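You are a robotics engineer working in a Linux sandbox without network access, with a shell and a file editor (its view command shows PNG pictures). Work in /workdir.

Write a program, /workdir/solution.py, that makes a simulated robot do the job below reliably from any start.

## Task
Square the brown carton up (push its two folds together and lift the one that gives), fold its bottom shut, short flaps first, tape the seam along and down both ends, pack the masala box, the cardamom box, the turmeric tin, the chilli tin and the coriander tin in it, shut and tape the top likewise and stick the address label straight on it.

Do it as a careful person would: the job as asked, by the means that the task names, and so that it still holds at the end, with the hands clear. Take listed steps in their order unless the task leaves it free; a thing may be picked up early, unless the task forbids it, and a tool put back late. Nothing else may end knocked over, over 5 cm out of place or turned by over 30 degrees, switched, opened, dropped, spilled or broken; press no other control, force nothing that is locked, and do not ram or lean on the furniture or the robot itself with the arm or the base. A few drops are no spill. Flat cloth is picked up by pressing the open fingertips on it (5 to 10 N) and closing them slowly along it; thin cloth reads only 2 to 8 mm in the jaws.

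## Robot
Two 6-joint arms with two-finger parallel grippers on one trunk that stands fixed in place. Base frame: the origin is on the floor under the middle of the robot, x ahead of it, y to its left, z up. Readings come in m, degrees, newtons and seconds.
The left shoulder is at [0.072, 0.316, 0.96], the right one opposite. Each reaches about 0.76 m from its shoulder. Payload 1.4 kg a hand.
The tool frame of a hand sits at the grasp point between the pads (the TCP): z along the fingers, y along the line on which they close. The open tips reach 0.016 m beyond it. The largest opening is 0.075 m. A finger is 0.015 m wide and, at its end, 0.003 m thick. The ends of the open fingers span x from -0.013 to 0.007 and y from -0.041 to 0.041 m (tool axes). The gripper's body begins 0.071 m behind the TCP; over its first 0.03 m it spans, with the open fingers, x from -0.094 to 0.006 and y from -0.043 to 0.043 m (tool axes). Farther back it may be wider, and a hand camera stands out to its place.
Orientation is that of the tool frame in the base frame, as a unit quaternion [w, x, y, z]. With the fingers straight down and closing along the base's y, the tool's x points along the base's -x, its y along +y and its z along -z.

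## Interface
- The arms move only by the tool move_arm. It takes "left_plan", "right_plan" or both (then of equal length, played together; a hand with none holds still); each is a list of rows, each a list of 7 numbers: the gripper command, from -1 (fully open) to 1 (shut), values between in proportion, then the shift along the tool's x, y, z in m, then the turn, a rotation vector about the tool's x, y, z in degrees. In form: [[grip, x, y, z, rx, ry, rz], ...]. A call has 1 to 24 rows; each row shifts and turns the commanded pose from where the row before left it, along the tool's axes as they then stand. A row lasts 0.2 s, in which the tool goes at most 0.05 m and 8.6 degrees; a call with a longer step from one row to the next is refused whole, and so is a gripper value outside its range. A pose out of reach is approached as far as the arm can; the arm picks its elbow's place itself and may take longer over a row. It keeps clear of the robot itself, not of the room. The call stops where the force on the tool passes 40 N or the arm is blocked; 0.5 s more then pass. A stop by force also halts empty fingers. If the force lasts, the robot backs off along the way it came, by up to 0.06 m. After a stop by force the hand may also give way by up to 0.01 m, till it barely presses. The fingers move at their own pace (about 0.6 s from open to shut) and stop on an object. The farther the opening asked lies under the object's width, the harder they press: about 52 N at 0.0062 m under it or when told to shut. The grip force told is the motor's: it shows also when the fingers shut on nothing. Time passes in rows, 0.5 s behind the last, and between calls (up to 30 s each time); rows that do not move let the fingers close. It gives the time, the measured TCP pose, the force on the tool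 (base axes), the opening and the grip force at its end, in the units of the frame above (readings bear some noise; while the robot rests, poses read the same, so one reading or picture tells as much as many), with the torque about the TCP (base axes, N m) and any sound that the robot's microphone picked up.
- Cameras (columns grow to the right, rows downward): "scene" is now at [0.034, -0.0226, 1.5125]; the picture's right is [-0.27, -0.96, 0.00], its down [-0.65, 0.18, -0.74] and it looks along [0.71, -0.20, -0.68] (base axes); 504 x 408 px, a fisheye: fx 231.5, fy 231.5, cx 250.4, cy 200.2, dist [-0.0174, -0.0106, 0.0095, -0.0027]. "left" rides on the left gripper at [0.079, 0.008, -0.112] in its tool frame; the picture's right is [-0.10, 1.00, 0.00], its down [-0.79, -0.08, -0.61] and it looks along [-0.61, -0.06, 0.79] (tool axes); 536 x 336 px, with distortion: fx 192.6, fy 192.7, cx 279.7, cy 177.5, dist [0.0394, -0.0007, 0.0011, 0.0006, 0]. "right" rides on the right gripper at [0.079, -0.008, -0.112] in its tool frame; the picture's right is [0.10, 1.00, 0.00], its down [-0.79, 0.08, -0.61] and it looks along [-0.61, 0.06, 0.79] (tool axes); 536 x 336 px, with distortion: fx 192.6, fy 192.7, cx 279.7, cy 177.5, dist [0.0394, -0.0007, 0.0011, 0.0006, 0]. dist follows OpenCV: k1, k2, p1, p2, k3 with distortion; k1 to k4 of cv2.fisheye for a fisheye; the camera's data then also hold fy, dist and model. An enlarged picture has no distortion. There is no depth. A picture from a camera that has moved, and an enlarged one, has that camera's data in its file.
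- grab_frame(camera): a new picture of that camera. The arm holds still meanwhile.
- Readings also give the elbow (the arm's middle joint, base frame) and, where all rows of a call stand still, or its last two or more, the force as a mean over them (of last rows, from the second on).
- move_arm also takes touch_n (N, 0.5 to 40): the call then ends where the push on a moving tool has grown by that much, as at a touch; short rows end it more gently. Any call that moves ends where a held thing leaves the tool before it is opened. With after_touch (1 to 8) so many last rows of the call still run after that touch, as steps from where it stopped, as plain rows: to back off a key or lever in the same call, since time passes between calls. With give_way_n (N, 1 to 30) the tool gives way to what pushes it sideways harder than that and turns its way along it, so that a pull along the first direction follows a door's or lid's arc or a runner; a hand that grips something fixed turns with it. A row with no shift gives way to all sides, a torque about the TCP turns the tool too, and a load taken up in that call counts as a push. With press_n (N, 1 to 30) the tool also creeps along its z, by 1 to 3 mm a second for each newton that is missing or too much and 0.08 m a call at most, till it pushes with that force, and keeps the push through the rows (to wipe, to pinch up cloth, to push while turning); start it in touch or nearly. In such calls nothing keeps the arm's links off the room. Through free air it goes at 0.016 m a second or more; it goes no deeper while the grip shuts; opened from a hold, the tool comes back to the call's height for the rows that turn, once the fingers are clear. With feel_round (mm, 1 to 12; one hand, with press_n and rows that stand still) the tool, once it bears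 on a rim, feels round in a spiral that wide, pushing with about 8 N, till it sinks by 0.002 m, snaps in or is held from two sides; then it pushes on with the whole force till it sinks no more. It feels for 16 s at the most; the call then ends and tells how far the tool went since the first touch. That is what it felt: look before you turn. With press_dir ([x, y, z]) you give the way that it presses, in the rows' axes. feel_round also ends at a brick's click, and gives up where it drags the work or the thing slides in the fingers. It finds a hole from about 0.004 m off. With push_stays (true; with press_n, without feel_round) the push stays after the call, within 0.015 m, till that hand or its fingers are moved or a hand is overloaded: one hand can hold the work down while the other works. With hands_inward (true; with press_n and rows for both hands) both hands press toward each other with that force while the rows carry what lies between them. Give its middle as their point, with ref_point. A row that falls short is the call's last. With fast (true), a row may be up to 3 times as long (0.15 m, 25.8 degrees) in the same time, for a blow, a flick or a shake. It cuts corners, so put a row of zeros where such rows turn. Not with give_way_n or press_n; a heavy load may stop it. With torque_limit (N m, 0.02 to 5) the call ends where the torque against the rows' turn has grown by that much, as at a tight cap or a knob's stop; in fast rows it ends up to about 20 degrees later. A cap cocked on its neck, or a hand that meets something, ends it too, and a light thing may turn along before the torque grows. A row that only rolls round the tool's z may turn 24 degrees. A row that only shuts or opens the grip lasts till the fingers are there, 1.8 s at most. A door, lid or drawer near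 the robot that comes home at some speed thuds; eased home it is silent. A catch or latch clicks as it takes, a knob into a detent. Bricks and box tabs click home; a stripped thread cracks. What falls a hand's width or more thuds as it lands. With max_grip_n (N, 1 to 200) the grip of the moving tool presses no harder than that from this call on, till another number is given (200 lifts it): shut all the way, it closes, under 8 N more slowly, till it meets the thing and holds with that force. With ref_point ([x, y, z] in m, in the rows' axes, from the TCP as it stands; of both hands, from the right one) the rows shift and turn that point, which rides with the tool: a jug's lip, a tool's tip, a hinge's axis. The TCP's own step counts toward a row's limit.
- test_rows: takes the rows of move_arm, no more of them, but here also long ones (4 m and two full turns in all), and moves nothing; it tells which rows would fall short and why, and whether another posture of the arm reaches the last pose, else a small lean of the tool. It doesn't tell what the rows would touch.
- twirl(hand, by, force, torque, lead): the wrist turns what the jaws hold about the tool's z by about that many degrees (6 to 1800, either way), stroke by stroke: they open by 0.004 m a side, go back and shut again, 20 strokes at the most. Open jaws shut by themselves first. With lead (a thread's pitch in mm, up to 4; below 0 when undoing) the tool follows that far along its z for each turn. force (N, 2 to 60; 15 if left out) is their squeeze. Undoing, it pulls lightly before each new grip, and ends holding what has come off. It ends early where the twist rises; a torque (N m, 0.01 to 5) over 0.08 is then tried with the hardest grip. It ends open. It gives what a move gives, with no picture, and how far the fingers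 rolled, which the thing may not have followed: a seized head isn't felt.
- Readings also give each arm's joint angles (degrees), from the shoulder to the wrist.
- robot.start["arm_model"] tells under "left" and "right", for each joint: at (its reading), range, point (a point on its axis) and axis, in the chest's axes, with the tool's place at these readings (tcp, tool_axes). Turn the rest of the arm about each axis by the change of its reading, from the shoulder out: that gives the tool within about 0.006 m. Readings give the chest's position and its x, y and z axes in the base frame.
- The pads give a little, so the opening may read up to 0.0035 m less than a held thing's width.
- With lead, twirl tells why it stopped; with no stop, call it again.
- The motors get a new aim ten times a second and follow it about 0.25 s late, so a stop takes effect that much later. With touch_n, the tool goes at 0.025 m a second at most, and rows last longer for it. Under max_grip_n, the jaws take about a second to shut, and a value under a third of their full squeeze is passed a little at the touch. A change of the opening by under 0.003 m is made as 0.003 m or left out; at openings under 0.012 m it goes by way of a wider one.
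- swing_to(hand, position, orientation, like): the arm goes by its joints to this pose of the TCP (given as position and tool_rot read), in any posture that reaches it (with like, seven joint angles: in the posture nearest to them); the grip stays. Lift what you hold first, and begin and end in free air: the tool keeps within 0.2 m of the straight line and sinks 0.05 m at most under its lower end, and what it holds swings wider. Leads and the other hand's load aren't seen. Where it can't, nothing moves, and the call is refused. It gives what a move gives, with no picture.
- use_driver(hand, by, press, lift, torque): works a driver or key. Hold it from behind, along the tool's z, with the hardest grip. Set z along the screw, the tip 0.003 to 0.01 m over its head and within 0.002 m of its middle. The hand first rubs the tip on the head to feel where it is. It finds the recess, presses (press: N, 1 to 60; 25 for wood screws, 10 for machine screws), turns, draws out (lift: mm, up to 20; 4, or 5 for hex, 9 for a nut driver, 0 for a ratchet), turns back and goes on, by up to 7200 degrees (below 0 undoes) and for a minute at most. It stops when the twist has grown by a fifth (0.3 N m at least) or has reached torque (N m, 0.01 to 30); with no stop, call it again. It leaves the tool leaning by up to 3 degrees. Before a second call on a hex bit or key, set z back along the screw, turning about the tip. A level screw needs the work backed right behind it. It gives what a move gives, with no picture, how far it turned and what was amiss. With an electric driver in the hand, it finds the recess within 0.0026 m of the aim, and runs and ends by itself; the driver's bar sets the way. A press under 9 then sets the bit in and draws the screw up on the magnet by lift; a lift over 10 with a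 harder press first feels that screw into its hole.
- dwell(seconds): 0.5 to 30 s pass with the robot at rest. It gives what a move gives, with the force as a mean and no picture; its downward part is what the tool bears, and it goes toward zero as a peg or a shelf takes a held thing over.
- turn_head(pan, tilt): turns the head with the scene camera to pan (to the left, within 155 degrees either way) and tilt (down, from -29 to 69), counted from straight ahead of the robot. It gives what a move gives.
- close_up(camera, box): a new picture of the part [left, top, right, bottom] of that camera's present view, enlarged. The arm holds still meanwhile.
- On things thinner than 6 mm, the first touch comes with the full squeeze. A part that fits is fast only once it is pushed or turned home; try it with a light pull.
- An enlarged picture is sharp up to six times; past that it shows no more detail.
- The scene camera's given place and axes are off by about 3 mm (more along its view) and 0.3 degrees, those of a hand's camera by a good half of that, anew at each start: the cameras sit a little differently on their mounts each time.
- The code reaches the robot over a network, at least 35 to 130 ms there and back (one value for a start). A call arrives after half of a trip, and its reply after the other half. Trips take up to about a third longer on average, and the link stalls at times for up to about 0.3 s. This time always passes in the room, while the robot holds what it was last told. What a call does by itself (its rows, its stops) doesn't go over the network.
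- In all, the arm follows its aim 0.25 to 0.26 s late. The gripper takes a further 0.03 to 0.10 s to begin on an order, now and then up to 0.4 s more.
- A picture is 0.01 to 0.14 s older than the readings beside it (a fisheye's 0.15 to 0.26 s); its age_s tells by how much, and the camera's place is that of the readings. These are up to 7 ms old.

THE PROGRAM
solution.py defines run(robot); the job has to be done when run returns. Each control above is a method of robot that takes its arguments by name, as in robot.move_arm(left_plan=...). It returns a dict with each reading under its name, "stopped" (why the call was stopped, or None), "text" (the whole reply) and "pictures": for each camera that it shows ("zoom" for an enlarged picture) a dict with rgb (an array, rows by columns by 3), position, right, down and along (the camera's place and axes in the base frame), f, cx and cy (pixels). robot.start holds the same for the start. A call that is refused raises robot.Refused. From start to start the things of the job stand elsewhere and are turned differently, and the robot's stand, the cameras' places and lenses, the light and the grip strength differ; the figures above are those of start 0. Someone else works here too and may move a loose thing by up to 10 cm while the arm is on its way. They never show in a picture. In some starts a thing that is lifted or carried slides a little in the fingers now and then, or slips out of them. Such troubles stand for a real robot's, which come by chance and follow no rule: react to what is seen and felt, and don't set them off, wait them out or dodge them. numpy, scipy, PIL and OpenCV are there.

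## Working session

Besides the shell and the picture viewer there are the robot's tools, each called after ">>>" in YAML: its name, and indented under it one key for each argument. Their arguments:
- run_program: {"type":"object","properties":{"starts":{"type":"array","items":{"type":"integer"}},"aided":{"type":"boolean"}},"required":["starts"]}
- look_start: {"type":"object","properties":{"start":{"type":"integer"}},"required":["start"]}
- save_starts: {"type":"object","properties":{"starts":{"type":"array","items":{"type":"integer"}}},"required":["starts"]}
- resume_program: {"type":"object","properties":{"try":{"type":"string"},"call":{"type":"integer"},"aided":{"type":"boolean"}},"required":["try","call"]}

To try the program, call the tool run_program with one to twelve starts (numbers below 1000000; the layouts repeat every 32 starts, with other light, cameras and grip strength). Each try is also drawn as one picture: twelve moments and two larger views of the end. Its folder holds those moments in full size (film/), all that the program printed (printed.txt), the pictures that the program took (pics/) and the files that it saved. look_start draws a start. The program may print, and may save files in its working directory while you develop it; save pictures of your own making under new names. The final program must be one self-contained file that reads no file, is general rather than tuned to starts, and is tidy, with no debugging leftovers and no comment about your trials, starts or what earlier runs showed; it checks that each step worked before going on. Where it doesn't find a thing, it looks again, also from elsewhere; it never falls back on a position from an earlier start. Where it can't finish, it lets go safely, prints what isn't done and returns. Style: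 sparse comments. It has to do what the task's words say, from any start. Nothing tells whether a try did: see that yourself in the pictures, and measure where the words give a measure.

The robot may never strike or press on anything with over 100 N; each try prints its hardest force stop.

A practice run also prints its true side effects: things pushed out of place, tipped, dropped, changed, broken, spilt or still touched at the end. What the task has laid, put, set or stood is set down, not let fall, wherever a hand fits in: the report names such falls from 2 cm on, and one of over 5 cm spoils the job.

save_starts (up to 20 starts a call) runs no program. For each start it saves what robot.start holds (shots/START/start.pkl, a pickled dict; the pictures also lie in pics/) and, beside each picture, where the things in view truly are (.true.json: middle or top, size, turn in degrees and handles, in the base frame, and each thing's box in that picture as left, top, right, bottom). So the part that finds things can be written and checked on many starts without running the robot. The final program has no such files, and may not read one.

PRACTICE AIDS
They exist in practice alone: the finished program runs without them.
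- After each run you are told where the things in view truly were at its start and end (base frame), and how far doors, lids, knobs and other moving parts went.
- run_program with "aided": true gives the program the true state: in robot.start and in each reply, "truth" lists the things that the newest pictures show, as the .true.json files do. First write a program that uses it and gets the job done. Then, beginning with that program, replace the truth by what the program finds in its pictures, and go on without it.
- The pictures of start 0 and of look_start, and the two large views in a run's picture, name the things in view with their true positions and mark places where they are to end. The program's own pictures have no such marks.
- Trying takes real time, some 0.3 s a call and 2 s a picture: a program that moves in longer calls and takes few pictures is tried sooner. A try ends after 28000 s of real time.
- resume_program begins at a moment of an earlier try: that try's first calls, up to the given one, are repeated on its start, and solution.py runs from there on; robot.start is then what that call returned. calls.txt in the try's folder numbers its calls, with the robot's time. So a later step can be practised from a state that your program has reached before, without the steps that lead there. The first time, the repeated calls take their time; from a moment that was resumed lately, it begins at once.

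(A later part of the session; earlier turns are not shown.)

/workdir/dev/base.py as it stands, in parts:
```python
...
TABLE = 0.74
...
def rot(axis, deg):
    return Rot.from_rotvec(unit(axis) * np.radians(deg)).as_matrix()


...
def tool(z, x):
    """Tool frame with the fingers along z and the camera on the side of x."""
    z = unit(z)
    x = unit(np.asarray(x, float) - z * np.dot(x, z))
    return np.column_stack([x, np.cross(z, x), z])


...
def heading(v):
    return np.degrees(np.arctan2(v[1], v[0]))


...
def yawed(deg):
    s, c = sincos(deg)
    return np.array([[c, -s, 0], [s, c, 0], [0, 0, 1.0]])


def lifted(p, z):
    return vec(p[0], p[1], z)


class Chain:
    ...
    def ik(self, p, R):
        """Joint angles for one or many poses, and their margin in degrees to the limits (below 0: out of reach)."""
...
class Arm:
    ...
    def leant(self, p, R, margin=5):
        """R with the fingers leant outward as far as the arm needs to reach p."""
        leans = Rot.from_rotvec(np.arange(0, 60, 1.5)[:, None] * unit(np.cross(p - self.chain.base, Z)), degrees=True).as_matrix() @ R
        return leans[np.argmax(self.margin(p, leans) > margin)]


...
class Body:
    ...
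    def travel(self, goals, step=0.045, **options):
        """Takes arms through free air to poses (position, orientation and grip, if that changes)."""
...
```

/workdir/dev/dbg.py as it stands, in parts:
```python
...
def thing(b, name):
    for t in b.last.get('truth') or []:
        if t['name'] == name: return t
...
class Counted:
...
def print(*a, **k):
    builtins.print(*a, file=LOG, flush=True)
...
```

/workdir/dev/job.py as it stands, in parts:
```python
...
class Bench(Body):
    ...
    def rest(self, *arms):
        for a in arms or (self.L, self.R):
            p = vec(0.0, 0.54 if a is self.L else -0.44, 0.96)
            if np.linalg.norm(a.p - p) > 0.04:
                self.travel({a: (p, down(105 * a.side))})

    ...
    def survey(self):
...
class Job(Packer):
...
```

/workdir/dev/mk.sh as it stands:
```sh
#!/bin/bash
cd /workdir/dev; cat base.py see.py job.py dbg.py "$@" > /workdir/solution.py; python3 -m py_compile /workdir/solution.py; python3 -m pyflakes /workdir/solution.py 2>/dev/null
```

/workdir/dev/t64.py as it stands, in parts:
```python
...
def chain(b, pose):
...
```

```bash
cd /workdir/dev; sed -n 275,442p see.py; sed -n 335,465p job.py
```

```text
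def find_grip(pic, p, R, grip):
    """The hand's new grip on the gun, whose handle has slid or tipped between the pads."""
    score = np.where(gun_red(pic), 1, -1.0 * (pic.val > 0.16))

    def slid(x):
        return grip[0] + (x[0], 0, x[1]), rot(Y, x[2]) @ grip[1]

    def shape(x):
        at, Q = slid(x)
        return [p + (part - at) @ Q @ R.T for part in GUN_RED]

    x = pic.fit(score, shape, [(d, 0, a) for d in np.arange(-0.1, 0.03, 0.02) for a in range(-40, 41, 10)], (0.006, 0.003, 3), 4, 3)
    print('grip', (1000 * x[:2]).round(), x[2].round(1))  #D
    return slid(x)


def find_label(pic, where):
    """Pose of the label on its feeder; the yaw points from its free end into the feeder."""
    white = (pic.val > 0.5) & (pic.sat < 0.2)
    dark = (pic.val < 0.32) & (pic.sat < 0.3)
    score = cv2.morphologyEx(white.astype(np.uint8), cv2.MORPH_CLOSE, np.ones((5, 5), np.uint8)) * 1.5 - 0.5
    guesses = [(*p[:2], a) for area, p in pic.blobs(white, LABEL_Z) if 0.003 < area < 0.012 and where(p) for a in range(0, 180, 10)]
    if guesses:
        pose = pic.fit(score, lambda x: placed([CORNERS * LABEL], x, LABEL_Z), guesses, (0.006, 0.006, 4))
        if pic.share(score, placed([CORNERS * LABEL], pose, LABEL_Z)) > 0.5:
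            ends = [pic.share(dark, placed([CORNERS * (0.02, 0.1, 0) + s * 0.072 * X], pose, LABEL_Z)) for s in (1, -1)]
            return vec(*pose[:2], wrap(pose[2] + 180 * (ends[1] > ends[0] + 0.2 or pose[2] > 90 and ends[0] < ends[1] + 0.2)))


FLAT = [CORNERS * (HEIGHT + 2 * FLAP, LENGTH + WIDTH - 0.002, 0.004) + 0.006 * Z]


def find_flat(pic, where):
    """Pose of the flat carton; with yaw 0 the fold that lifts is on the right."""
    score = pic.card() - 1.5 * pic.coloured(0, 60, 0.62)
    guesses = [(*p[:2], a) for area, p in pic.blobs(score > 0.5, TABLE) if area > 0.03 and where(p) for a in range(-90, 90, 10)]
    if guesses:
        pose = pic.fit(score, lambda x: placed(FLAT, x), guesses, (0.016, 0.016, 5), 6)
        slots = [min(pic.share(pic.val, placed([CORNERS * (0.05, 0.003, 0) + (x, y, 0.01)], pose)) for y in s * np.arange(0.023, 0.048, 0.002))
                 for s in (1, -1) for x in (-0.09, 0.09)]
        if pic.share(score, placed(FLAT, pose)) > 0.4:
            return vec(*pose[:2], wrap(pose[2] + 180 * (sum(slots[2:]) < 0.85 * sum(slots[:2]))))


def tube_shape(pose):
    """The carton on its long wall, with the short walls raised by pose[3]; x, y and yaw are those that it had when flat."""
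    s, c = sincos(pose[3])
    ends = ((LENGTH + WIDTH) / 2, (WIDTH - LENGTH) / 2)
    return placed([np.array([(x, y - up * WIDTH * c + 0.0015 * np.sign(y), up * (WIDTH * s + 0.004))
                             for x in (-HEIGHT / 2 - FLAP, HEIGHT / 2 + FLAP) for y in ends for up in (0, 1)])], pose)


def carton_places(pic, score, z, near):
    return [p for area, p in pic.blobs(score * pic.free > 0.5, z)[:2] if area > 0.01 and np.linalg.norm(p[:2] - near[:2]) < 0.3]


def find_tube(pic, near):
    score = pic.card() - 1.5 * pic.coloured(0, 60, 0.62)
    places = [near, *(p + d * Y for p in carton_places(pic, score, TABLE + 0.05, near) for d in (-0.06, -0.03, 0))]
    guesses = [(*p[:2], near[2] + turn, a) for p in places for turn in (-10, 0, 10) for a in range(2, 100, 14)]
    pose = pic.fit(score, lambda x: tube_shape((*x[:3], min(x[3], 100))), guesses, (0.012, 0.012, 4, 6))
    return pose if pic.share(score, tube_shape(pose)) > 0.5 else None


def box_shape(pose, rim):
    """The standing carton: x, y, yaw, its shear, and how far the flaps lean in (short left and right, long far and near)."""
    long, short = (LENGTH / 2 + 0.002) * X, yawed(-pose[3]) @ Y * -(WIDTH / 2 + 0.002)
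    parts = [] if rim > TABLE + 0.15 else [np.array([i * long + j * short for i in (-1, 1) for j in (-1, 1)])]
    for angle, middle, half in zip(pose[4:], (long, -long, short, -short), (short, -short, -long, long)):
        s, c = sincos(min(angle, 90))
        lean, top = FLAP * (c * Z - s * unit(np.cross(Z, half))), (rim - TABLE) * Z
        parts.append(np.array([middle + k * half + h for k in (-1, 1) for h in (0 * Z, top)]))
        parts.append(np.array([middle + k * half + top + h for k in (-0.98, 0.98) for h in (0 * Z, lean)]))
    return placed(parts, pose)


def carton_score(pic):
    return (2 * np.clip(pic.card(), 0, 1) - np.clip(pic.val / 0.15 - 0.6, 0, 1) - 2 * pic.coloured(-20, 18, 0.5)).astype(np.float32)


def upended_shape(pose):
    """The carton on its end, open toward the robot."""
    return placed([CORNERS * (FLAP + HEIGHT, WIDTH + 0.004, LENGTH + 0.004)], pose, TABLE + LENGTH / 2)


def find_upended(pic, near):
    score = carton_score(pic)
    guesses = [(*p[:2], near[2] + turn) for p in (near, *carton_places(pic, score, TABLE + 0.15, near)) for turn in range(-40, 41, 10)]
    pose = pic.fit(score, upended_shape, guesses, (0.012, 0.012, 5))
    return pose if pic.share(score, upended_shape(pose)) > 0.5 else None


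def find_box(pic, near, rim, flaps, span=45):
    score = carton_score(pic)
    loose = max(flaps[:2]) < 55 and rim > TABLE + 0.15
    places = [near, *carton_places(pic, score, (rim + TABLE) / 2 + 0.02, near)]
    guesses = [(*p[:2], near[2] + turn, shear, *flaps) for p in places for turn in range(-span, span + 1, 15) for shear in (0, -30, 30)[:1 + 2 * loose]]
    pose = pic.fit(score, lambda x: box_shape(x, rim), guesses, (0.012, 0.012, 5, 6 * loose, 0, 0, 0, 0), 3, 1 + span // 15)
    guesses = [pose] + [(*pose[:6], a, b) for a in (0, 25, 50) for b in (0, 25, 50) if min(flaps[:2]) > 60 > max(flaps[2:])]
    pose = pic.fit(score, lambda x: box_shape(x, rim), guesses, (0.004, 0.004, 2, 2 * loose, *(10 * (a < 60) for a in flaps)), 4, 3)
    pose[2] = near[2] + wrap(pose[2] - near[2], 180)
    return pose if pic.share(score, box_shape(pose, rim)) > 0.5 else None


def flaps_raised(pic, pose, rim):
    """How much cardboard shows where each long flap would stick out, if it had sprung back."""
    shut, far, near = (pic.mask(box_shape((*pose, 0, 90, 90, *flaps), rim)) for flaps in ((90, 90), (47, 90), (90, 47)))
    around = (cv2.dilate(shut, np.ones((7, 7), np.uint8)) == 0) * pic.free
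    return [(np.clip(pic.card(), 0, 1) * around * up).sum() / ((around * up).sum() + 20) for up in (far, near)]


def tape_along(pic, pose, rim):
    """How much richer in colour the seam is than the flaps beside it, at seven places."""
    def colour(s, w):
        return pic.share(pic.sat, placed([CORNERS * (0.02, 0.016, 0) + (s, w, 0.003)], pose, rim))

    return np.array([colour(s, 0) - (colour(s, 0.055) + colour(s, -0.055)) / 2 for s in np.linspace(-0.098, 0.098, 7)])


def evenly_lit(pic, parts):
    dark, bright = np.percentile(pic.val[pic.mask(parts) > 0], (20, 90))
    return dark > 0.8 * bright


def find_label_near(pic, near):
    """Middle of the label at close range, where its size tells how far off it is."""
    score = 2.0 * cv2.morphologyEx(((pic.val > 0.45) & (pic.sat < 0.2)).astype(np.uint8), cv2.MORPH_CLOSE, np.ones((9, 9), np.uint8)) - 1
    middle = lifted(near, LABEL_Z)

    def shape(x):
        return [placed([CORNERS * LABEL], x, LABEL_Z)[0] + x[3] * unit(middle - pic.o)]

    x = pic.fit(score, shape, [(*near, 0)], (0.006, 0.006, 4, 0.01))
    if pic.share(score, shape(x)) > 0.75 and abs(wrap(x[2] - near[2])) < 12:
        return shape(x)[0].mean(0)


def label_shape(edge, yaw, slope, droop):
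    """The label leads off from the middle of its held edge at that slope, and bends down by droop."""
    s, c = sincos(slope + droop * (1 - np.linspace(0.93, 0.07, 7) ** 3))
    spine = np.vstack([np.zeros(3), np.cumsum(np.c_[c, 0 * c, -s], 0) * LABEL[0] / 7])
    return placed([np.array([p + k * LABEL[1] * Y for p in pair for k in (-0.5, 0.5)]) for pair in zip(spine, spine[1:])], (*edge[:2], yaw), edge[2])


def paper(pic):
    """Speaks for the printed label or for the carton at each pixel."""
    white = cv2.morphologyEx(((pic.val > 0.42) & (pic.sat < 0.24) & (pic.table < 0.1)).astype(np.uint8), cv2.MORPH_CLOSE, np.ones((7, 7), np.uint8))
    return np.where(white, 1, -np.abs(pic.card()))


def find_held_label(pic, edge, yaw):
    """The middle of the held edge, and the yaw."""
    score = paper(pic)

    def shape(x):
        return label_shape(edge + (*x[:2], 0), yaw + x[2], *x[3:])

    x = pic.fit(score, shape, [(a, b, 0, 24, 30) for a in (-0.012, 0, 0.012) for b in (-0.012, 0, 0.012)], (0.004, 0.004, 3, 6, 8))
    print('held label', x.round(3), pic.share(score, shape(x)))  #D
    return vec(*(edge[:2] + x[:2]), yaw + x[2]) if pic.share(score, shape(x)) > 0.5 else None


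def find_stuck_label(pic, near, z):
    score = paper(pic)
    guesses = [near + (x, y, a) for x in (-0.03, 0, 0.03) for y in (-0.03, 0, 0.03) for a in (-15, 0, 15)]
    pose = pic.fit(score, lambda x: placed([CORNERS * LABEL], x, z), guesses, (0.008, 0.008, 4))
    return pose, pic.share(score, placed([CORNERS * LABEL], pose, z))
BENCH_ZONES = [slab((0.41, 0.035, 0), (0.42, 0.47, 0.2)), slab((0.7, 0, 0), (0.3, 0.38, 0.2))]


class Squarer(Handler):
    """Makes a standing tube of the flat carton."""

    def flat_goal(self):
        """Where the right hand has room at the fold."""
        x = max(0.385, self.edge + 0.08)
        for y in np.arange(0, 0.16, 0.01):
            q, _ = self.R.chain.ik(vec(x + 0.01, y - 0.21, TABLE + 0.018), rot(X, -4) @ down())
            if self.room(self.R, q, 0, ignore=('table', 'carton', *GOODS))[0] > 0.016:
                break
        return vec(x, y, 0)

    def flat_zones(self):
        goal = self.flat_goal()
        way = [self.flat + (goal - self.flat) * (min(2 * s, 1), min(2 * s, 1), s) for s in np.linspace(0, 1, 9)]
        return [*BENCH_ZONES, slab(goal, (0.15, 0.16, 0.2), (0.04, 0.25, 0)), slab(goal, (0.29, 0.49, 0.2), (0, 0.025, 0)),
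                *(slab(pose, (0.28, 0.4, 0.2)) for pose in way)]

    def slide_flat(self):
        """Draws the flat carton in front of the robot, under a fingertip of each hand."""
        arms = (self.L, self.R)
        for _ in range(5):
            self.see_flat()
            off = self.flat_goal() - self.flat
            if -0.025 < off[0] < 0.015 and -0.025 < off[1] < 0.008 and abs(off[2]) < 6:
                return
            self.clear(self.flat_zones())
            by = np.clip(off[2], -42, 42)

            def tip(a, s):
                return lifted(self.flat + off * min(1.6 * s, 1), TABLE + 0.008) + yawed(by * (s - 0.5)) @ vec(-0.03, 0.095 * a.side, 0)

            def press(a, s, h=0.0, force=0.0, draw=0.0):
                push = draw * unit(tip(a, s) - tip(a, s - 0.5) + 1e-6) - force * Z
                return fingertip(a, tip(a, s) + h * Z, a.leant(tip(a, s) + 0.07 * Z, down()), push)

            self.travel({a: press(a, 0, 0.04) for a in arms})
            self.settle(*arms, within=0.004)
            deep = self.feel({a: press(a, 0) for a in arms}, -Z)
            self.move({a: [press(a, s, -deep[a], 7, 3.5) for s in np.linspace(0, 1, 6)[1:]] for a in arms}, step=0.016, rest=1)
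            st(self, 'drawn')  #D
            self.move({a: [press(a, 1, -deep[a], 3), press(a, 1, 0.05)] for a in arms}, step=0.016)
            self.rest()
        raise Failed('the flat carton could not be drawn into reach')

    def see_tube(self, near):
        self.tube = self.search('the carton', ((near[:2] + (0.02, 0.05), 85), (near[:2], 115)),
                                lambda pic: find_tube(pic.ignore(self.whole, self.drawings), near))
        s, c = sincos(self.tube[3])
        self.blocks['carton'] = [slab(self.tube, (0.253, LENGTH + WIDTH * abs(c), WIDTH * s + 0.005), (0, 0.075 - 0.075 * c, 0))]
        err(self, 'tube', self.tube)  #D

    def backstop(self, pose, force, off=0.0, h=0.0):
        """The left fingertip on the table at the fold that stays down."""
        F = yawed(pose[2])
        tip = vec(*pose[:2], self.floor + h) + F @ vec(0, 0.187 + off, 0)
        return fingertip(self.L, tip, F @ rot(X, -48) @ rot(Y, -5) @ down(), F @ vec(0, -force, -7 * (force > 0)))

    def lift_fold(self, tilt, squeeze):
        """Pushes the folds together and raises the right one."""
        L, R, pose = self.L, self.R, self.flat
        F = yawed(pose[2])
        fold, self.floor = vec(*pose[:2], TABLE) - 0.187 * F[:, 1], TABLE

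        def push(force, inward, up, lean, onto=0.0):
            tip = fold + F @ vec(0, inward, up)
            return fingertip(R, tip, R.leant(tip + 0.016 * Z, F @ rot(X, lean) @ rot(Y, -5) @ down()), F @ vec(0, force, -onto))

        def arc(angle, force):
            s, c = sincos(angle)
            return push(force, WIDTH * (1 - c), WIDTH * s - 0.004, 10)

        self.travel({L: self.backstop(pose, 0, 0.018, 0.03), R: push(0, -0.016, 0.04, 6)})
        self.settle(L, R)
        deep = self.feel({L: self.backstop(pose, 0, 0.018), R: push(0, -0.016, 0, tilt)}, -Z)
        self.floor, fold = TABLE - deep[L], fold - deep[R] * Z
        self.move({L: [self.backstop(pose, 7)], R: [push(7, 0, 0, tilt, 3)]}, step=0.006, rest=1)
        print('deep', deep.values()), st(self, 'touch')  #D
        fold = fold + F[:, 1] * ((R.tip - fold) @ F[:, 1])
        pose = pose + F[:, 1] * ((L.tip - lifted(pose, 0)) @ F[:, 1] - 0.187)
        self.move({L: [self.backstop(pose, f) for f in (14, squeeze, squeeze, squeeze)],
                   R: [push(14, 0, 0.015, tilt), push(squeeze, 0, 0.02, tilt), push(squeeze, 0, 0.022, tilt + 6), push(squeeze, 0, 0.025, tilt + 12)]},
                  step=0.005, turn=2, rest=1, strict=False)
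        st(self, 'squeezed'), tr(self, 'now', 'brown carton')  #D
        angles = (22, 38, 55, 72, 88, 72, 55, 40)
        self.move({L: [self.backstop(pose, 6)] * len(angles), R: [arc(a, 8 if k < 2 else 4) for k, a in enumerate(angles)]}, step=0.014)
        tr(self, 'now', 'brown carton')  #D
        self.move({L: [self.backstop(pose, 0, 0.015, 0.004), self.backstop(pose, 0, 0.05, 0.07)], R: [push(0, -0.01, 0.075, 10), push(0, -0.02, 0.16, 10)]}, step=0.02)

    def overbend(self, most):
        """Shears the tube past square, so that it springs back to square."""
        L, R, pose = self.L, self.R, self.tube.copy()
        F = yawed(pose[2])

        def hook(angle, h=0.0, back=0.0, push=(0, 0, 0)):
            s, c = sincos(angle)
            corner = vec(*pose[:2], TABLE) + F @ vec(0, -0.037 - WIDTH * c - back, WIDTH * s + np.interp(angle, (50, 80), (0, 0.0065)) + h)
            Rh = R.leant(corner + vec(0, 0.02, 0.02), F @ rot(X, np.interp(angle, (70, 110), (30, 20))) @ rot(Y, -10) @ down(), 3)
            ahead, up = Rh[:, 1] @ F[:, 1], Rh[2, 1]
            upper = corner + 0.042 * (ahead + up * min(c / s, up / ahead)) * F[:, 1]
            return (*R.loaded(upper - Rh @ vec(0, 0.021, 0.016), Rh, (F @ push, corner)), opening(0.042))

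        start = np.clip(pose[3], 18, 90)
        self.travel({L: self.backstop(pose, 0, 0.025, 0.03), R: hook(start, 0.035, 0.03)})
        self.settle(L, R)
        self.move({L: [self.backstop(pose, 0, 0.02, 0.002), self.backstop(pose, 0, 0, 0.002)], R: [hook(start, 0, 0.03), hook(start, 0, 0.006)]}, step=0.01)
        angles = np.linspace(start, 100, 5)[1:]
        self.move({L: [self.backstop(pose, 3)] * 4, R: [hook(a, push=(0, 3, -np.interp(a, (50, 90), (0, 10)))) for a in angles]}, step=0.014, rest=1)
        st(self, 'hooked'), tr(self, 'now', 'brown carton')  #D
        pose[:3] += F[:, 1] * np.clip((L.tip - lifted(pose, 0)) @ F[:, 1] - 0.187, 0, 0.02)
        self.move({L: [self.backstop(pose, 0, 0.04, 0.03), self.backstop(pose, 0, 0.13, 0.12)]})
        self.rest(L)
        self.move({R: [hook(a, push=(0, 1, -10)) for a in np.linspace(100, most, 5)[1:]]}, step=0.012, rest=8)
        st(self, 'over', R), tr(self, 'now', 'brown carton')  #D
        self.move({R: [hook(120), hook(100, 0.004), hook(80, 0.01), hook(75, 0.05, 0.03)]}, step=0.016)

    def square(self):
        lifts, bends = [(-4, 23), (-8, 26), (0, 26), (-4, 29), (-4, 26)], [136, 141, 145, 145]
        while lifts and bends:
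            if self.tube[3] < 15 or self.tube[3] < 45 and np.linalg.norm((self.tube[:3] - self.flat_goal()) * (1, 1, 0.003)) > 0.06:
                self.persist(self.slide_flat)
                self.clear(self.flat_zones())
                self.attempt(self.lift_fold, *lifts.pop(0))
            else:
                self.clear([slab(self.tube, (0.15, 0.16, 0.2), (0.04, 0.24, 0)), slab(self.tube, (0.29, 0.49, 0.2), (0, 0.025, 0)), *BENCH_ZONES])
                self.attempt(self.overbend, bends.pop(0))
            self.see_tube(self.tube)
            if self.tube[3] > 78:
```

```bash
cd /workdir/dev; cp base.py old/base_c16a.py; cp see.py old/see_c16a.py; cp job.py old/job_c16a.py; cat > e10.py <<'EOF'
def run(robot):
    b = Job(robot); b.robot = Counted(robot); b.survey()
    out = []
    for a in (b.L, b.R):
        c = lifted(b.flat, TABLE)
        for swing, r, z, roll in ((30, 0.3, 1.02, 0), (5, 0.3, 0.98, 70), (0, 0.3, 0.98, -70), (20, 0.42, 1.0, 60), (20, 0.42, 1.0, -60), (-15, 0.3, 1.05, 0), (45, 0.35, 0.98, 40), (0, 0.38, 1.05, 0)):
            p = a.chain.base + yawed(heading(c - a.chain.base) + a.side * swing) @ X * r + z * Z
            Q = tool(c - p, a.chain.base * (1, 1, 0) - p * (1, 1, 0)) @ yawed(roll * a.side) @ rot(Y, 12)
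            q, m = a.chain.ik(p, Q)
            room = b.room(a, q, 0.075)[0]
            print(a.name, swing, r, z, roll, round(m), round(room, 3))
            if m < 4 or room < 0.03: continue
            try: b.travel({a: (p, Q)}, rest=1)
            except Upset as e: print(e); continue
            out.append((a.name, a.q, a.p, a.R, robot.grab_frame(camera=a.name)['pictures'][a.name]))
        b.rest(a)
    pickle.dump((robot.start['arm_model'], robot.start['chest position'], b.flat, b.edge, b.whole.blue, thing(b, 'brown carton'), out), open('cal.pkl', 'wb'))
EOF
./mk.sh e10.py
```

```text
(no output)
```

>>> run_program:
  starts: [113,111,114,110,106,112,138,105]
  aided: true

```text
start 113: the program ran to its end; ended at 14 s after 8 calls; force stops 0; side effects: none; picture: runs/130_start113/film.png
truly, at the start (base frame, m): brown carton middle [0.465, 0.025, 0.742], turned -90.0 degrees; masala box middle [0.57, 0.201, 0.758], turned -77.0 degrees; brown carton inside top [0.42, 0.025, 0.818], turned -90.0 degrees; cardamom box middle [0.698, 0.267, 0.758], turned -117.0 degrees; turmeric tin middle [0.371, 0.303, 0.76], turned 104.0 degrees; chilli tin middle [0.678, 0.163, 0.76], turned -179.0 degrees; coriander tin middle [0.449, 0.427, 0.76], turned 6.0 degrees; address label middle [0.455, -0.48, 0.815], turned -90.0 degrees; brown carton back bottom flap middle [0.376, -0.125, 0.751], turned to 0.0 degrees (shut 90.0, open 0.0); brown carton front bottom flap middle [0.376, 0.025, 0.742], turned to 0.0 degrees (shut 90.0, open 0.0); brown carton left bottom flap middle [0.38, 0.06, 0.748], turned to 0.0 degrees (shut 90.0, open 0.0); brown carton back wall middle [0.465, -0.125, 0.751], turned to 178.0 degrees (shut 90.0,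 open 0.0); brown carton left wall middle [0.465, 0.06, 0.748], turned to 2.0 degrees (shut 90.0, open 0.0); brown carton back top flap middle [0.554, -0.125, 0.751], turned to 0.0 degrees (shut 90.0, open 0.0); brown carton front top flap middle [0.554, 0.025, 0.742], turned to 0.0 degrees (shut 90.0, open 0.0); brown carton left top flap middle [0.55, 0.06, 0.748], turned to 0.0 degrees (shut 90.0, open 0.0)
truly, at the end (base frame, m): brown carton middle [0.465, 0.025, 0.742], turned -90.0 degrees; masala box middle [0.57, 0.201, 0.758], turned -77.0 degrees; brown carton inside top [0.42, 0.025, 0.818], turned -90.0 degrees; cardamom box middle [0.698, 0.267, 0.758], turned -117.0 degrees; turmeric tin middle [0.371, 0.303, 0.76], turned 104.0 degrees; chilli tin middle [0.678, 0.163, 0.76], turned -179.0 degrees; coriander tin middle [0.449, 0.427, 0.76], turned 6.0 degrees; address label middle [0.455, -0.48, 0.815], turned -90.0 degrees
truly, parts that move: brown carton back bottom flap turns from 90 (shut) to 0 (open) degrees: 0 at the start, 0 to 0 on the way, 0 at the end; brown carton front bottom flap turns from 90 (shut) to 0 (open) degrees: 0 at the start, 0 to 0 on the way, 0 at the end; brown carton left bottom flap turns from 90 (shut) to 0 (open) degrees: 0 at the start, 0 to 0 on the way, 0 at the end; brown carton back wall turns from 90 (shut) to 0 (open) degrees: 178 at the start, 178 to 178 on the way, 178 at the end; brown carton left wall turns from 90 (shut) to 0 (open) degrees: 2 at the start, 2 to 2 on the way, 2 at the end; brown carton back top flap turns from 90 (shut) to 0 (open) degrees: 0 at the start, 0 to 0 on the way, 0 at the end; brown carton front top flap turns from 90 (shut) to 0 (open) degrees: 0 at the start, 0 to 0 on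 the way, 0 at the end; brown carton left top flap turns from 90 (shut) to 0 (open) degrees: 0 at the start, 0 to 0 on the way, 0 at the end

start 111: the program ran to its end; ended at 14 s after 8 calls; force stops 0; side effects: none; picture: runs/130_start111/film.png
truly, at the start (base frame, m): brown carton middle [0.431, 0.067, 0.742], turned -58.0 degrees; masala box middle [0.636, 0.187, 0.758], turned -135.0 degrees; brown carton inside top [0.394, 0.043, 0.818], turned -58.0 degrees; cardamom box middle [0.438, 0.385, 0.758], turned -70.0 degrees; turmeric tin middle [0.299, 0.347, 0.76], turned -52.0 degrees; chilli tin middle [0.423, 0.284, 0.76], turned -41.0 degrees; coriander tin middle [0.345, 0.448, 0.76], turned 140.0 degrees; address label middle [0.458, -0.487, 0.815], turned -112.0 degrees; brown carton left bottom flap middle [0.341, 0.051, 0.748], turned to 0.0 degrees (shut 90.0, open 0.0); brown carton front bottom flap middle [0.356, 0.02, 0.742], turned to 0.0 degrees (shut 90.0, open 0.0); brown carton back bottom flap middle [0.436, -0.107, 0.751], turned to 0.0 degrees (shut 90.0, open 0.0); brown carton left wall middle [0.413, 0.096, 0.748], turned to 2.0 degrees (shut 90.0, open 0.0); brown carton back wall middle [0.511, -0.06, 0.751], turned to 178.0 degrees (shut 90.0, open 0.0); brown carton left top flap middle [0.485, 0.142, 0.748], turned to 0.0 degrees (shut 90.0, open 0.0); brown carton front top flap middle [0.507, 0.114, 0.742], turned to 0.0 degrees (shut 90.0, open 0.0); brown carton back top flap middle [0.586, -0.013, 0.751], turned to 0.0 degrees (shut 90.0, open 0.0)
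truly, at the end (base frame, m): brown carton middle [0.431, 0.067, 0.742], turned -58.0 degrees; masala box middle [0.636, 0.187, 0.758], turned -135.0 degrees; brown carton inside top [0.394, 0.043, 0.818], turned -58.0 degrees; cardamom box middle [0.438, 0.385, 0.758], turned -70.0 degrees; turmeric tin middle [0.299, 0.347, 0.76], turned -52.0 degrees; chilli tin middle [0.423, 0.284, 0.76], turned -41.0 degrees; coriander tin middle [0.345, 0.448, 0.76], turned 140.0 degrees; address label middle [0.458, -0.487, 0.815], turned -112.0 degrees
truly, parts that move: brown carton left bottom flap turns from 90 (shut) to 0 (open) degrees: 0 at the start, 0 to 0 on the way, 0 at the end; brown carton front bottom flap turns from 90 (shut) to 0 (open) degrees: 0 at the start, 0 to 0 on the way, 0 at the end; brown carton back bottom flap turns from 90 (shut) to 0 (open) degrees: 0 at the start, 0 to 0 on the way, 0 at the end; brown carton left wall turns from 90 (shut) to 0 (open) degrees: 2 at the start, 2 to 2 on the way, 2 at the end; brown carton back wall turns from 90 (shut) to 0 (open) degrees: 178 at the start, 178 to 178 on the way, 178 at the end; brown carton left top flap turns from 90 (shut) to 0 (open) degrees: 0 at the start, 0 to 0 on the way, 0 at the end; brown carton front top flap turns from 90 (shut) to 0 (open) degrees: 0 at the start, 0 to 0 on the way, 0 at the end; brown carton back top flap turns from 90 (shut) to 0 (open) degrees: 0 at the start, 0 to 0 on the way, 0 at the end

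start 114: the program ran to its end; ended at 14 s after 8 calls; force stops 0; side effects: none; picture: runs/130_start114/film.png
truly, at the start (base frame, m): brown carton middle [0.432, 0.093, 0.742], turned -83.0 degrees; masala box middle [0.344, 0.291, 0.758], turned -139.0 degrees; brown carton inside top [0.388, 0.088, 0.818], turned -83.0 degrees; cardamom box middle [0.543, 0.33, 0.758], turned -26.0 degrees; turmeric tin middle [0.456, 0.517, 0.76], turned 68.0 degrees; chilli tin middle [0.601, 0.501, 0.76], turned -167.0 degrees; coriander tin middle [0.63, 0.204, 0.76], turned -175.0 degrees; address label middle [0.521, -0.416, 0.815], turned -78.0 degrees; brown carton back bottom flap middle [0.363, -0.067, 0.751], turned to 0.0 degrees (shut 90.0, open 0.0); brown carton front bottom flap middle [0.344, 0.082, 0.742], turned to 0.0 degrees (shut 90.0, open 0.0); brown carton left bottom flap middle [0.344, 0.117, 0.748], turned to 0.0 degrees (shut 90.0, open 0.0); brown carton back wall middle [0.451, -0.056, 0.751], turned to 178.0 degrees (shut 90.0, open 0.0); brown carton left wall middle [0.428, 0.128, 0.748], turned to 2.0 degrees (shut 90.0, open 0.0); brown carton back top flap middle [0.539, -0.045, 0.751], turned to 0.0 degrees (shut 90.0, open 0.0); brown carton front top flap middle [0.521, 0.104, 0.742], turned to 0.0 degrees (shut 90.0, open 0.0); brown carton left top flap middle [0.512, 0.138, 0.748], turned to 0.0 degrees (shut 90.0, open 0.0)
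truly, at the end (base frame, m): brown carton middle [0.432, 0.093, 0.742], turned -83.0 degrees; masala box middle [0.344, 0.291, 0.758], turned -139.0 degrees; brown carton inside top [0.388, 0.088, 0.818], turned -83.0 degrees; cardamom box middle [0.543, 0.33, 0.758], turned -26.0 degrees; turmeric tin middle [0.456, 0.517, 0.76], turned 68.0 degrees; chilli tin middle [0.601, 0.501, 0.76], turned -167.0 degrees; coriander tin middle [0.63, 0.204, 0.76], turned -175.0 degrees; address label middle [0.521, -0.416, 0.815], turned -78.0 degrees
truly, parts that move: brown carton back bottom flap turns from 90 (shut) to 0 (open) degrees: 0 at the start, 0 to 0 on the way, 0 at the end; brown carton front bottom flap turns from 90 (shut) to 0 (open) degrees: 0 at the start, 0 to 0 on the way, 0 at the end; brown carton left bottom flap turns from 90 (shut) to 0 (open) degrees: 0 at the start, 0 to 0 on the way, 0 at the end; brown carton back wall turns from 90 (shut) to 0 (open) degrees: 178 at the start, 178 to 178 on the way, 178 at the end; brown carton left wall turns from 90 (shut) to 0 (open) degrees: 2 at the start, 2 to 2 on the way, 2 at the end; brown carton back top flap turns from 90 (shut) to 0 (open) degrees: 0 at the start, 0 to 0 on the way, 0 at the end; brown carton front top flap turns from 90 (shut) to 0 (open) degrees: 0 at the start, 0 to 0 on the way, 0 at the end; brown carton left top flap turns from 90 (shut) to 0 (open) degrees: 0 at the start, 0 to 0 on the way, 0 at the end

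start 110: the program ran to its end; ended at 15 s after 9 calls; force stops 0; side effects: none; picture: runs/130_start110/film.png
truly, at the start (base frame, m): brown carton middle [0.515, 0.075, 0.742], turned -90.0 degrees; masala box middle [0.608, 0.466, 0.758], turned -94.0 degrees; brown carton inside top [0.47, 0.075, 0.818], turned -90.0 degrees; cardamom box middle [0.425, 0.246, 0.758], turned -176.0 degrees; turmeric tin middle [0.513, 0.424, 0.76], turned 39.0 degrees; chilli tin middle [0.425, 0.464, 0.76], turned 73.0 degrees; coriander tin middle [0.395, 0.382, 0.76], turned 3.0 degrees; address label middle [0.505, -0.43, 0.815], turned -90.0 degrees; brown carton back bottom flap middle [0.426, -0.075, 0.751], turned to 0.0 degrees (shut 90.0, open 0.0); brown carton front bottom flap middle [0.426, 0.075, 0.742], turned to 0.0 degrees (shut 90.0, open 0.0); brown carton left bottom flap middle [0.43, 0.11, 0.748], turned to 0.0 degrees (shut 90.0, open 0.0); brown carton back wall middle [0.515, -0.075, 0.751], turned to 178.0 degrees (shut 90.0, open 0.0); brown carton left wall middle [0.515, 0.11, 0.748], turned to 2.0 degrees (shut 90.0, open 0.0); brown carton back top flap middle [0.604, -0.075, 0.751], turned to 0.0 degrees (shut 90.0, open 0.0); brown carton front top flap middle [0.604, 0.075, 0.742], turned to 0.0 degrees (shut 90.0, open 0.0); brown carton left top flap middle [0.6, 0.11, 0.748], turned to 0.0 degrees (shut 90.0, open 0.0)
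truly, at the end (base frame, m): brown carton middle [0.515, 0.075, 0.742], turned -90.0 degrees; masala box middle [0.608, 0.466, 0.758], turned -94.0 degrees; brown carton inside top [0.47, 0.075, 0.818], turned -90.0 degrees; cardamom box middle [0.425, 0.246, 0.758], turned -176.0 degrees; turmeric tin middle [0.513, 0.424, 0.76], turned 39.0 degrees; chilli tin middle [0.425, 0.464, 0.76], turned 73.0 degrees; coriander tin middle [0.395, 0.382, 0.76], turned 3.0 degrees; address label middle [0.505, -0.43, 0.815], turned -90.0 degrees
truly, parts that move: brown carton back bottom flap turns from 90 (shut) to 0 (open) degrees: 0 at the start, 0 to 0 on the way, 0 at the end; brown carton front bottom flap turns from 90 (shut) to 0 (open) degrees: 0 at the start, 0 to 0 on the way, 0 at the end; brown carton left bottom flap turns from 90 (shut) to 0 (open) degrees: 0 at the start, 0 to 0 on the way, 0 at the end; brown carton back wall turns from 90 (shut) to 0 (open) degrees: 178 at the start, 178 to 178 on the way, 178 at the end; brown carton left wall turns from 90 (shut) to 0 (open) degrees: 2 at the start, 2 to 2 on the way, 2 at the end; brown carton back top flap turns from 90 (shut) to 0 (open) degrees: 0 at the start, 0 to 0 on the way, 0 at the end; brown carton front top flap turns from 90 (shut) to 0 (open) degrees: 0 at the start, 0 to 0 on the way, 0 at the end; brown carton left top flap turns from 90 (shut) to 0 (open) degrees: 0 at the start, 0 to 0 on the way, 0 at the end

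start 106: the program ran to its end; ended at 14 s after 8 calls; force stops 0; side effects: none; picture: runs/130_start106/film.png
truly, at the start (base frame, m): brown carton middle [0.299, 0.005, 0.742], turned -86.0 degrees; masala box middle [0.45, 0.351, 0.758], turned 169.0 degrees; brown carton inside top [0.254, 0.002, 0.818], turned -86.0 degrees; cardamom box middle [0.447, 0.221, 0.758], turned -93.0 degrees; turmeric tin middle [0.349, 0.209, 0.76], turned 146.0 degrees; chilli tin middle [0.287, 0.407, 0.76], turned -92.0 degrees; coriander tin middle [0.589, 0.303, 0.76], turned 146.0 degrees; address label middle [0.345, -0.5, 0.815], turned -75.0 degrees; brown carton left wall middle [0.297, 0.04, 0.748], turned to 2.0 degrees (shut 90.0, open 0.0); brown carton front bottom flap middle [0.21, -0.001, 0.742], turned to 0.0 degrees (shut 90.0, open 0.0); brown carton left bottom flap middle [0.212, 0.034, 0.748], turned to 0.0 degrees (shut 90.0, open 0.0); brown carton back wall middle [0.309, -0.144, 0.751], turned to 178.0 degrees (shut 90.0, open 0.0); brown carton back bottom flap middle [0.221, -0.15, 0.751], turned to 0.0 degrees (shut 90.0, open 0.0); brown carton left top flap middle [0.381, 0.046, 0.748], turned to 0.0 degrees (shut 90.0, open 0.0); brown carton front top flap middle [0.388, 0.011, 0.742], turned to 0.0 degrees (shut 90.0, open 0.0); brown carton back top flap middle [0.398, -0.138, 0.751], turned to 0.0 degrees (shut 90.0, open 0.0)
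truly, at the end (base frame, m): brown carton middle [0.299, 0.005, 0.742], turned -86.0 degrees; masala box middle [0.45, 0.351, 0.758], turned 169.0 degrees; brown carton inside top [0.254, 0.002, 0.818], turned -86.0 degrees; cardamom box middle [0.447, 0.221, 0.758], turned -93.0 degrees; turmeric tin middle [0.349, 0.209, 0.76], turned 146.0 degrees; chilli tin middle [0.287, 0.407, 0.76], turned -92.0 degrees; coriander tin middle [0.589, 0.303, 0.76], turned 146.0 degrees; address label middle [0.345, -0.5, 0.815], turned -75.0 degrees; label feeder middle [0.37, -0.494, 0.777], turned -75.0 degrees; brown carton back bottom flap middle [0.221, -0.15, 0.751], turned to 0.0 degrees (shut 90.0, open 0.0)
truly, parts that move: brown carton left wall turns from 90 (shut) to 0 (open) degrees: 2 at the start, 2 to 2 on the way, 2 at the end; brown carton front bottom flap turns from 90 (shut) to 0 (open) degrees: 0 at the start, 0 to 0 on the way, 0 at the end; brown carton left bottom flap turns from 90 (shut) to 0 (open) degrees: 0 at the start, 0 to 0 on the way, 0 at the end; brown carton back wall turns from 90 (shut) to 0 (open) degrees: 178 at the start, 178 to 178 on the way, 178 at the end; brown carton back bottom flap turns from 90 (shut) to 0 (open) degrees: 0 at the start, 0 to 0 on the way, 0 at the end; brown carton left top flap turns from 90 (shut) to 0 (open) degrees: 0 at the start, 0 to 0 on the way, 0 at the end; brown carton front top flap turns from 90 (shut) to 0 (open) degrees: 0 at the start, 0 to 0 on the way, 0 at the end; brown carton back top flap turns from 90 (shut) to 0 (open) degrees: 0 at the start, 0 to 0 on the way, 0 at the end

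start 112: the program ran to its end; ended at 14 s after 8 calls; force stops 0; side effects: none; picture: runs/130_start112/film.png
truly, at the start (base frame, m): brown carton middle [0.461, 0.041, 0.742], turned -86.0 degrees; masala box middle [0.44, 0.517, 0.758], turned -88.0 degrees; brown carton inside top [0.417, 0.038, 0.818], turned -86.0 degrees; cardamom box middle [0.684, 0.34, 0.758], turned -21.0 degrees; turmeric tin middle [0.406, 0.28, 0.76], turned 53.0 degrees; chilli tin middle [0.499, 0.299, 0.76], turned -104.0 degrees; coriander tin middle [0.645, 0.072, 0.76], turned 161.0 degrees; address label middle [0.595, -0.447, 0.815], turned -126.0 degrees; brown carton back bottom flap middle [0.384, -0.115, 0.751], turned to 0.0 degrees (shut 90.0, open 0.0); brown carton front bottom flap middle [0.373, 0.035, 0.742], turned to 0.0 degrees (shut 90.0, open 0.0); brown carton left bottom flap middle [0.374, 0.07, 0.748], turned to 0.0 degrees (shut 90.0, open 0.0); brown carton back wall middle [0.473, -0.108, 0.751], turned to 178.0 degrees (shut 90.0, open 0.0); brown carton left wall middle [0.459, 0.076, 0.748], turned to 2.0 degrees (shut 90.0, open 0.0); brown carton left top flap middle [0.543, 0.083, 0.748], turned to 0.0 degrees (shut 90.0, open 0.0); brown carton back top flap middle [0.561, -0.101, 0.751], turned to 0.0 degrees (shut 90.0, open 0.0); brown carton front top flap middle [0.55, 0.048, 0.742], turned to 0.0 degrees (shut 90.0, open 0.0)
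truly, at the end (base frame, m): brown carton middle [0.461, 0.041, 0.742], turned -86.0 degrees; masala box middle [0.44, 0.517, 0.758], turned -88.0 degrees; brown carton inside top [0.417, 0.038, 0.818], turned -86.0 degrees; cardamom box middle [0.684, 0.34, 0.758], turned -21.0 degrees; turmeric tin middle [0.406, 0.28, 0.76], turned 53.0 degrees; chilli tin middle [0.499, 0.299, 0.76], turned -104.0 degrees; coriander tin middle [0.645, 0.072, 0.76], turned 161.0 degrees; address label middle [0.595, -0.447, 0.815], turned -126.0 degrees
truly, parts that move: brown carton back bottom flap turns from 90 (shut) to 0 (open) degrees: 0 at the start, 0 to 0 on the way, 0 at the end; brown carton front bottom flap turns from 90 (shut) to 0 (open) degrees: 0 at the start, 0 to 0 on the way, 0 at the end; brown carton left bottom flap turns from 90 (shut) to 0 (open) degrees: 0 at the start, 0 to 0 on the way, 0 at the end; brown carton back wall turns from 90 (shut) to 0 (open) degrees: 178 at the start, 178 to 178 on the way, 178 at the end; brown carton left wall turns from 90 (shut) to 0 (open) degrees: 2 at the start, 2 to 2 on the way, 2 at the end; brown carton left top flap turns from 90 (shut) to 0 (open) degrees: 0 at the start, 0 to 0 on the way, 0 at the end; brown carton back top flap turns from 90 (shut) to 0 (open) degrees: 0 at the start, 0 to 0 on the way, 0 at the end; brown carton front top flap turns from 90 (shut) to 0 (open) degrees: 0 at the start, 0 to 0 on the way, 0 at the end

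start 138: the program ran to its end; ended at 14 s after 8 calls; force stops 0; side effects: none; picture: runs/130_start138/film.png
truly, at the start (base frame, m): brown carton middle [0.299, 0.005, 0.742], turned -86.0 degrees; masala box middle [0.449, 0.351, 0.758], turned 169.0 degrees; brown carton inside top [0.254, 0.002, 0.818], turned -86.0 degrees; cardamom box middle [0.447, 0.221, 0.758], turned -93.0 degrees; turmeric tin middle [0.349, 0.209, 0.76], turned 146.0 degrees; chilli tin middle [0.287, 0.407, 0.76], turned -92.0 degrees; coriander tin middle [0.589, 0.303, 0.76], turned 146.0 degrees; address label middle [0.345, -0.5, 0.815], turned -75.0 degrees; brown carton left wall middle [0.297, 0.04, 0.748], turned to 2.0 degrees (shut 90.0, open 0.0); brown carton front bottom flap middle [0.21, -0.001, 0.742], turned to 0.0 degrees (shut 90.0, open 0.0); brown carton left bottom flap middle [0.212, 0.034, 0.748], turned to 0.0 degrees (shut 90.0, open 0.0); brown carton back wall middle [0.309, -0.144, 0.751], turned to 178.0 degrees (shut 90.0, open 0.0); brown carton back bottom flap middle [0.221, -0.15, 0.751], turned to 0.0 degrees (shut 90.0, open 0.0); brown carton left top flap middle [0.381, 0.046, 0.748], turned to 0.0 degrees (shut 90.0, open 0.0); brown carton front top flap middle [0.388, 0.011, 0.742], turned to 0.0 degrees (shut 90.0, open 0.0); brown carton back top flap middle [0.398, -0.138, 0.751], turned to 0.0 degrees (shut 90.0, open 0.0)
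truly, at the end (base frame, m): brown carton middle [0.299, 0.005, 0.742], turned -86.0 degrees; masala box middle [0.449, 0.351, 0.758], turned 169.0 degrees; brown carton inside top [0.254, 0.002, 0.818], turned -86.0 degrees; cardamom box middle [0.447, 0.221, 0.758], turned -93.0 degrees; turmeric tin middle [0.349, 0.209, 0.76], turned 146.0 degrees; chilli tin middle [0.287, 0.407, 0.76], turned -92.0 degrees; coriander tin middle [0.589, 0.303, 0.76], turned 146.0 degrees; address label middle [0.345, -0.5, 0.815], turned -75.0 degrees; label feeder middle [0.37, -0.494, 0.777], turned -75.0 degrees; brown carton back bottom flap middle [0.221, -0.15, 0.751], turned to 0.0 degrees (shut 90.0, open 0.0)
truly, parts that move: brown carton left wall turns from 90 (shut) to 0 (open) degrees: 2 at the start, 2 to 2 on the way, 2 at the end; brown carton front bottom flap turns from 90 (shut) to 0 (open) degrees: 0 at the start, 0 to 0 on the way, 0 at the end; brown carton left bottom flap turns from 90 (shut) to 0 (open) degrees: 0 at the start, 0 to 0 on the way, 0 at the end; brown carton back wall turns from 90 (shut) to 0 (open) degrees: 178 at the start, 178 to 178 on the way, 178 at the end; brown carton back bottom flap turns from 90 (shut) to 0 (open) degrees: 0 at the start, 0 to 0 on the way, 0 at the end; brown carton left top flap turns from 90 (shut) to 0 (open) degrees: 0 at the start, 0 to 0 on the way, 0 at the end; brown carton front top flap turns from 90 (shut) to 0 (open) degrees: 0 at the start, 0 to 0 on the way, 0 at the end; brown carton back top flap turns from 90 (shut) to 0 (open) degrees: 0 at the start, 0 to 0 on the way, 0 at the end

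start 105: the program ran to its end; ended at 14 s after 8 calls; force stops 0; side effects: none; picture: runs/130_start105/film.png
truly, at the start (base frame, m): brown carton middle [0.349, 0.067, 0.742], turned -60.0 degrees; masala box middle [0.557, 0.134, 0.758], turned -92.0 degrees; brown carton inside top [0.31, 0.045, 0.818], turned -60.0 degrees; cardamom box middle [0.511, 0.26, 0.758], turned 78.0 degrees; turmeric tin middle [0.226, 0.338, 0.76], turned 32.0 degrees; chilli tin middle [0.391, 0.3, 0.76], turned 45.0 degrees; coriander tin middle [0.252, 0.466, 0.76], turned -110.0 degrees; address label middle [0.325, -0.476, 0.815], turned -81.0 degrees; label feeder middle [0.351, -0.472, 0.777], turned -81.0 degrees; red tape gun middle [0.388, -0.281, 0.769], turned 2.0 degrees; brown carton left top flap middle [0.405, 0.14, 0.748], turned to 0.0 degrees (shut 90.0, open 0.0); brown carton left wall middle [0.332, 0.098, 0.748], turned to 2.0 degrees (shut 90.0, open 0.0); brown carton front top flap middle [0.426, 0.111, 0.742], turned to 0.0 degrees (shut 90.0, open 0.0); brown carton left bottom flap middle [0.258, 0.056, 0.748], turned to 0.0 degrees (shut 90.0, open 0.0); brown carton front bottom flap middle [0.272, 0.023, 0.742], turned to 0.0 degrees (shut 90.0, open 0.0); brown carton right bottom flap middle [0.366, -0.136, 0.744], turned to -0.0 degrees (shut 90.0, open 0.0)
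truly, at the end (base frame, m): brown carton middle [0.349, 0.067, 0.742], turned -60.0 degrees; masala box middle [0.557, 0.134, 0.758], turned -92.0 degrees; brown carton inside top [0.31, 0.045, 0.818], turned -60.0 degrees; cardamom box middle [0.511, 0.26, 0.758], turned 78.0 degrees; turmeric tin middle [0.226, 0.338, 0.76], turned 32.0 degrees; chilli tin middle [0.391, 0.3, 0.76], turned 45.0 degrees; coriander tin middle [0.252, 0.466, 0.76], turned -110.0 degrees; address label middle [0.325, -0.476, 0.815], turned -81.0 degrees; label feeder middle [0.351, -0.472, 0.777], turned -81.0 degrees
truly, parts that move: brown carton left top flap turns from 90 (shut) to 0 (open) degrees: 0 at the start, 0 to 0 on the way, 0 at the end; brown carton left wall turns from 90 (shut) to 0 (open) degrees: 2 at the start, 2 to 2 on the way, 2 at the end; brown carton front top flap turns from 90 (shut) to 0 (open) degrees: 0 at the start, 0 to 0 on the way, 0 at the end; brown carton left bottom flap turns from 90 (shut) to 0 (open) degrees: 0 at the start, 0 to 0 on the way, 0 at the end; brown carton front bottom flap turns from 90 (shut) to 0 (open) degrees: 0 at the start, 0 to 0 on the way, 0 at the end; brown carton right bottom flap turns from 90 (shut) to 0 (open) degrees: -0 at the start, -0 to -0 on the way, -0 at the end; brown carton back bottom flap turns from 90 (shut) to 0 (open) degrees: 0 at the start, 0 to 0 on the way, 0 at the end; brown carton back wall turns from 90 (shut) to 0 (open) degrees: 178 at the start, 178 to 178 on the way, 178 at the end
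```

```bash
cd /workdir/dev; cat ../runs/130_start113/log.txt
```

```text
table 0.281 [-0.748  0.648] [ 0.744 -0.268  0.172] [ 0.8  0.7 -4.8  0.2 -4.1 -5.9]
seen flat 464,-50 1 err -1,0 0.7 None
left 30 0.3 1.02 0 6 0.027
left 5 0.3 0.98 70 44 0.027
left 0 0.3 0.98 -70 43 0.027
left 20 0.42 1.0 60 4 0.027
left 20 0.42 1.0 -60 1 0.027
left -15 0.3 1.05 0 16 0.027
left 45 0.35 0.98 40 -16 0.027
left 0 0.38 1.05 0 5 0.027
right 30 0.3 1.02 0 0 0.027
right 5 0.3 0.98 70 46 0.027
right 0 0.3 0.98 -70 47 0.027
right 20 0.42 1.0 60 -18 0.027
right 20 0.42 1.0 -60 -21 0.027
right -15 0.3 1.05 0 8 0.027
right 45 0.35 0.98 40 -22 0.027
right 0 0.38 1.05 0 -13 0.027
```

```bash
cd /workdir/dev; cat > e10.py <<'EOF'
def run(robot):
    b = Job(robot); b.robot = Counted(robot); b.survey()
    out = []
    for a in (b.L, b.R):
        c = lifted(b.flat, TABLE)
        for swing, r, z, roll in ((25, 0.28, 0.98, 0), (5, 0.3, 0.98, 70), (0, 0.3, 0.98, -70), (-20, 0.3, 0.98, 0), (0, 0.24, 0.95, 0), (0, 0.38, 0.98, 90), (0, 0.38, 0.98, 0), (0, 0.38, 0.98, -90)):
            p = a.chain.base + yawed(heading(c - a.chain.base) + a.side * swing) @ X * r + z * Z
            Q = a.leant(p, tool(c - p, a.chain.base * (1, 1, 0) - p * (1, 1, 0)) @ yawed(roll * a.side) @ rot(Y, 12))
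            q, m = a.chain.ik(p, Q)
            room = b.room(a, q, 0.075)[0]
            print(a.name, swing, r, z, roll, round(m), round(room, 3))
            if m < 4 or room < 0.02: continue
            try: b.travel({a: (p, Q)}, rest=1)
            except Upset as e: print(e); continue
            out.append((a.name, a.q, a.p, a.R, robot.grab_frame(camera=a.name)['pictures'][a.name], (swing, r, z, roll)))
        b.rest(a)
    pickle.dump((robot.start['arm_model'], robot.start['chest position'], b.flat, b.edge, b.whole.blue, thing(b, 'brown carton'), out), open('cal.pkl', 'wb'))
    robot.turn_head(pan=150, tilt=0)
EOF
./mk.sh e10.py
```

```text
(no output)
```

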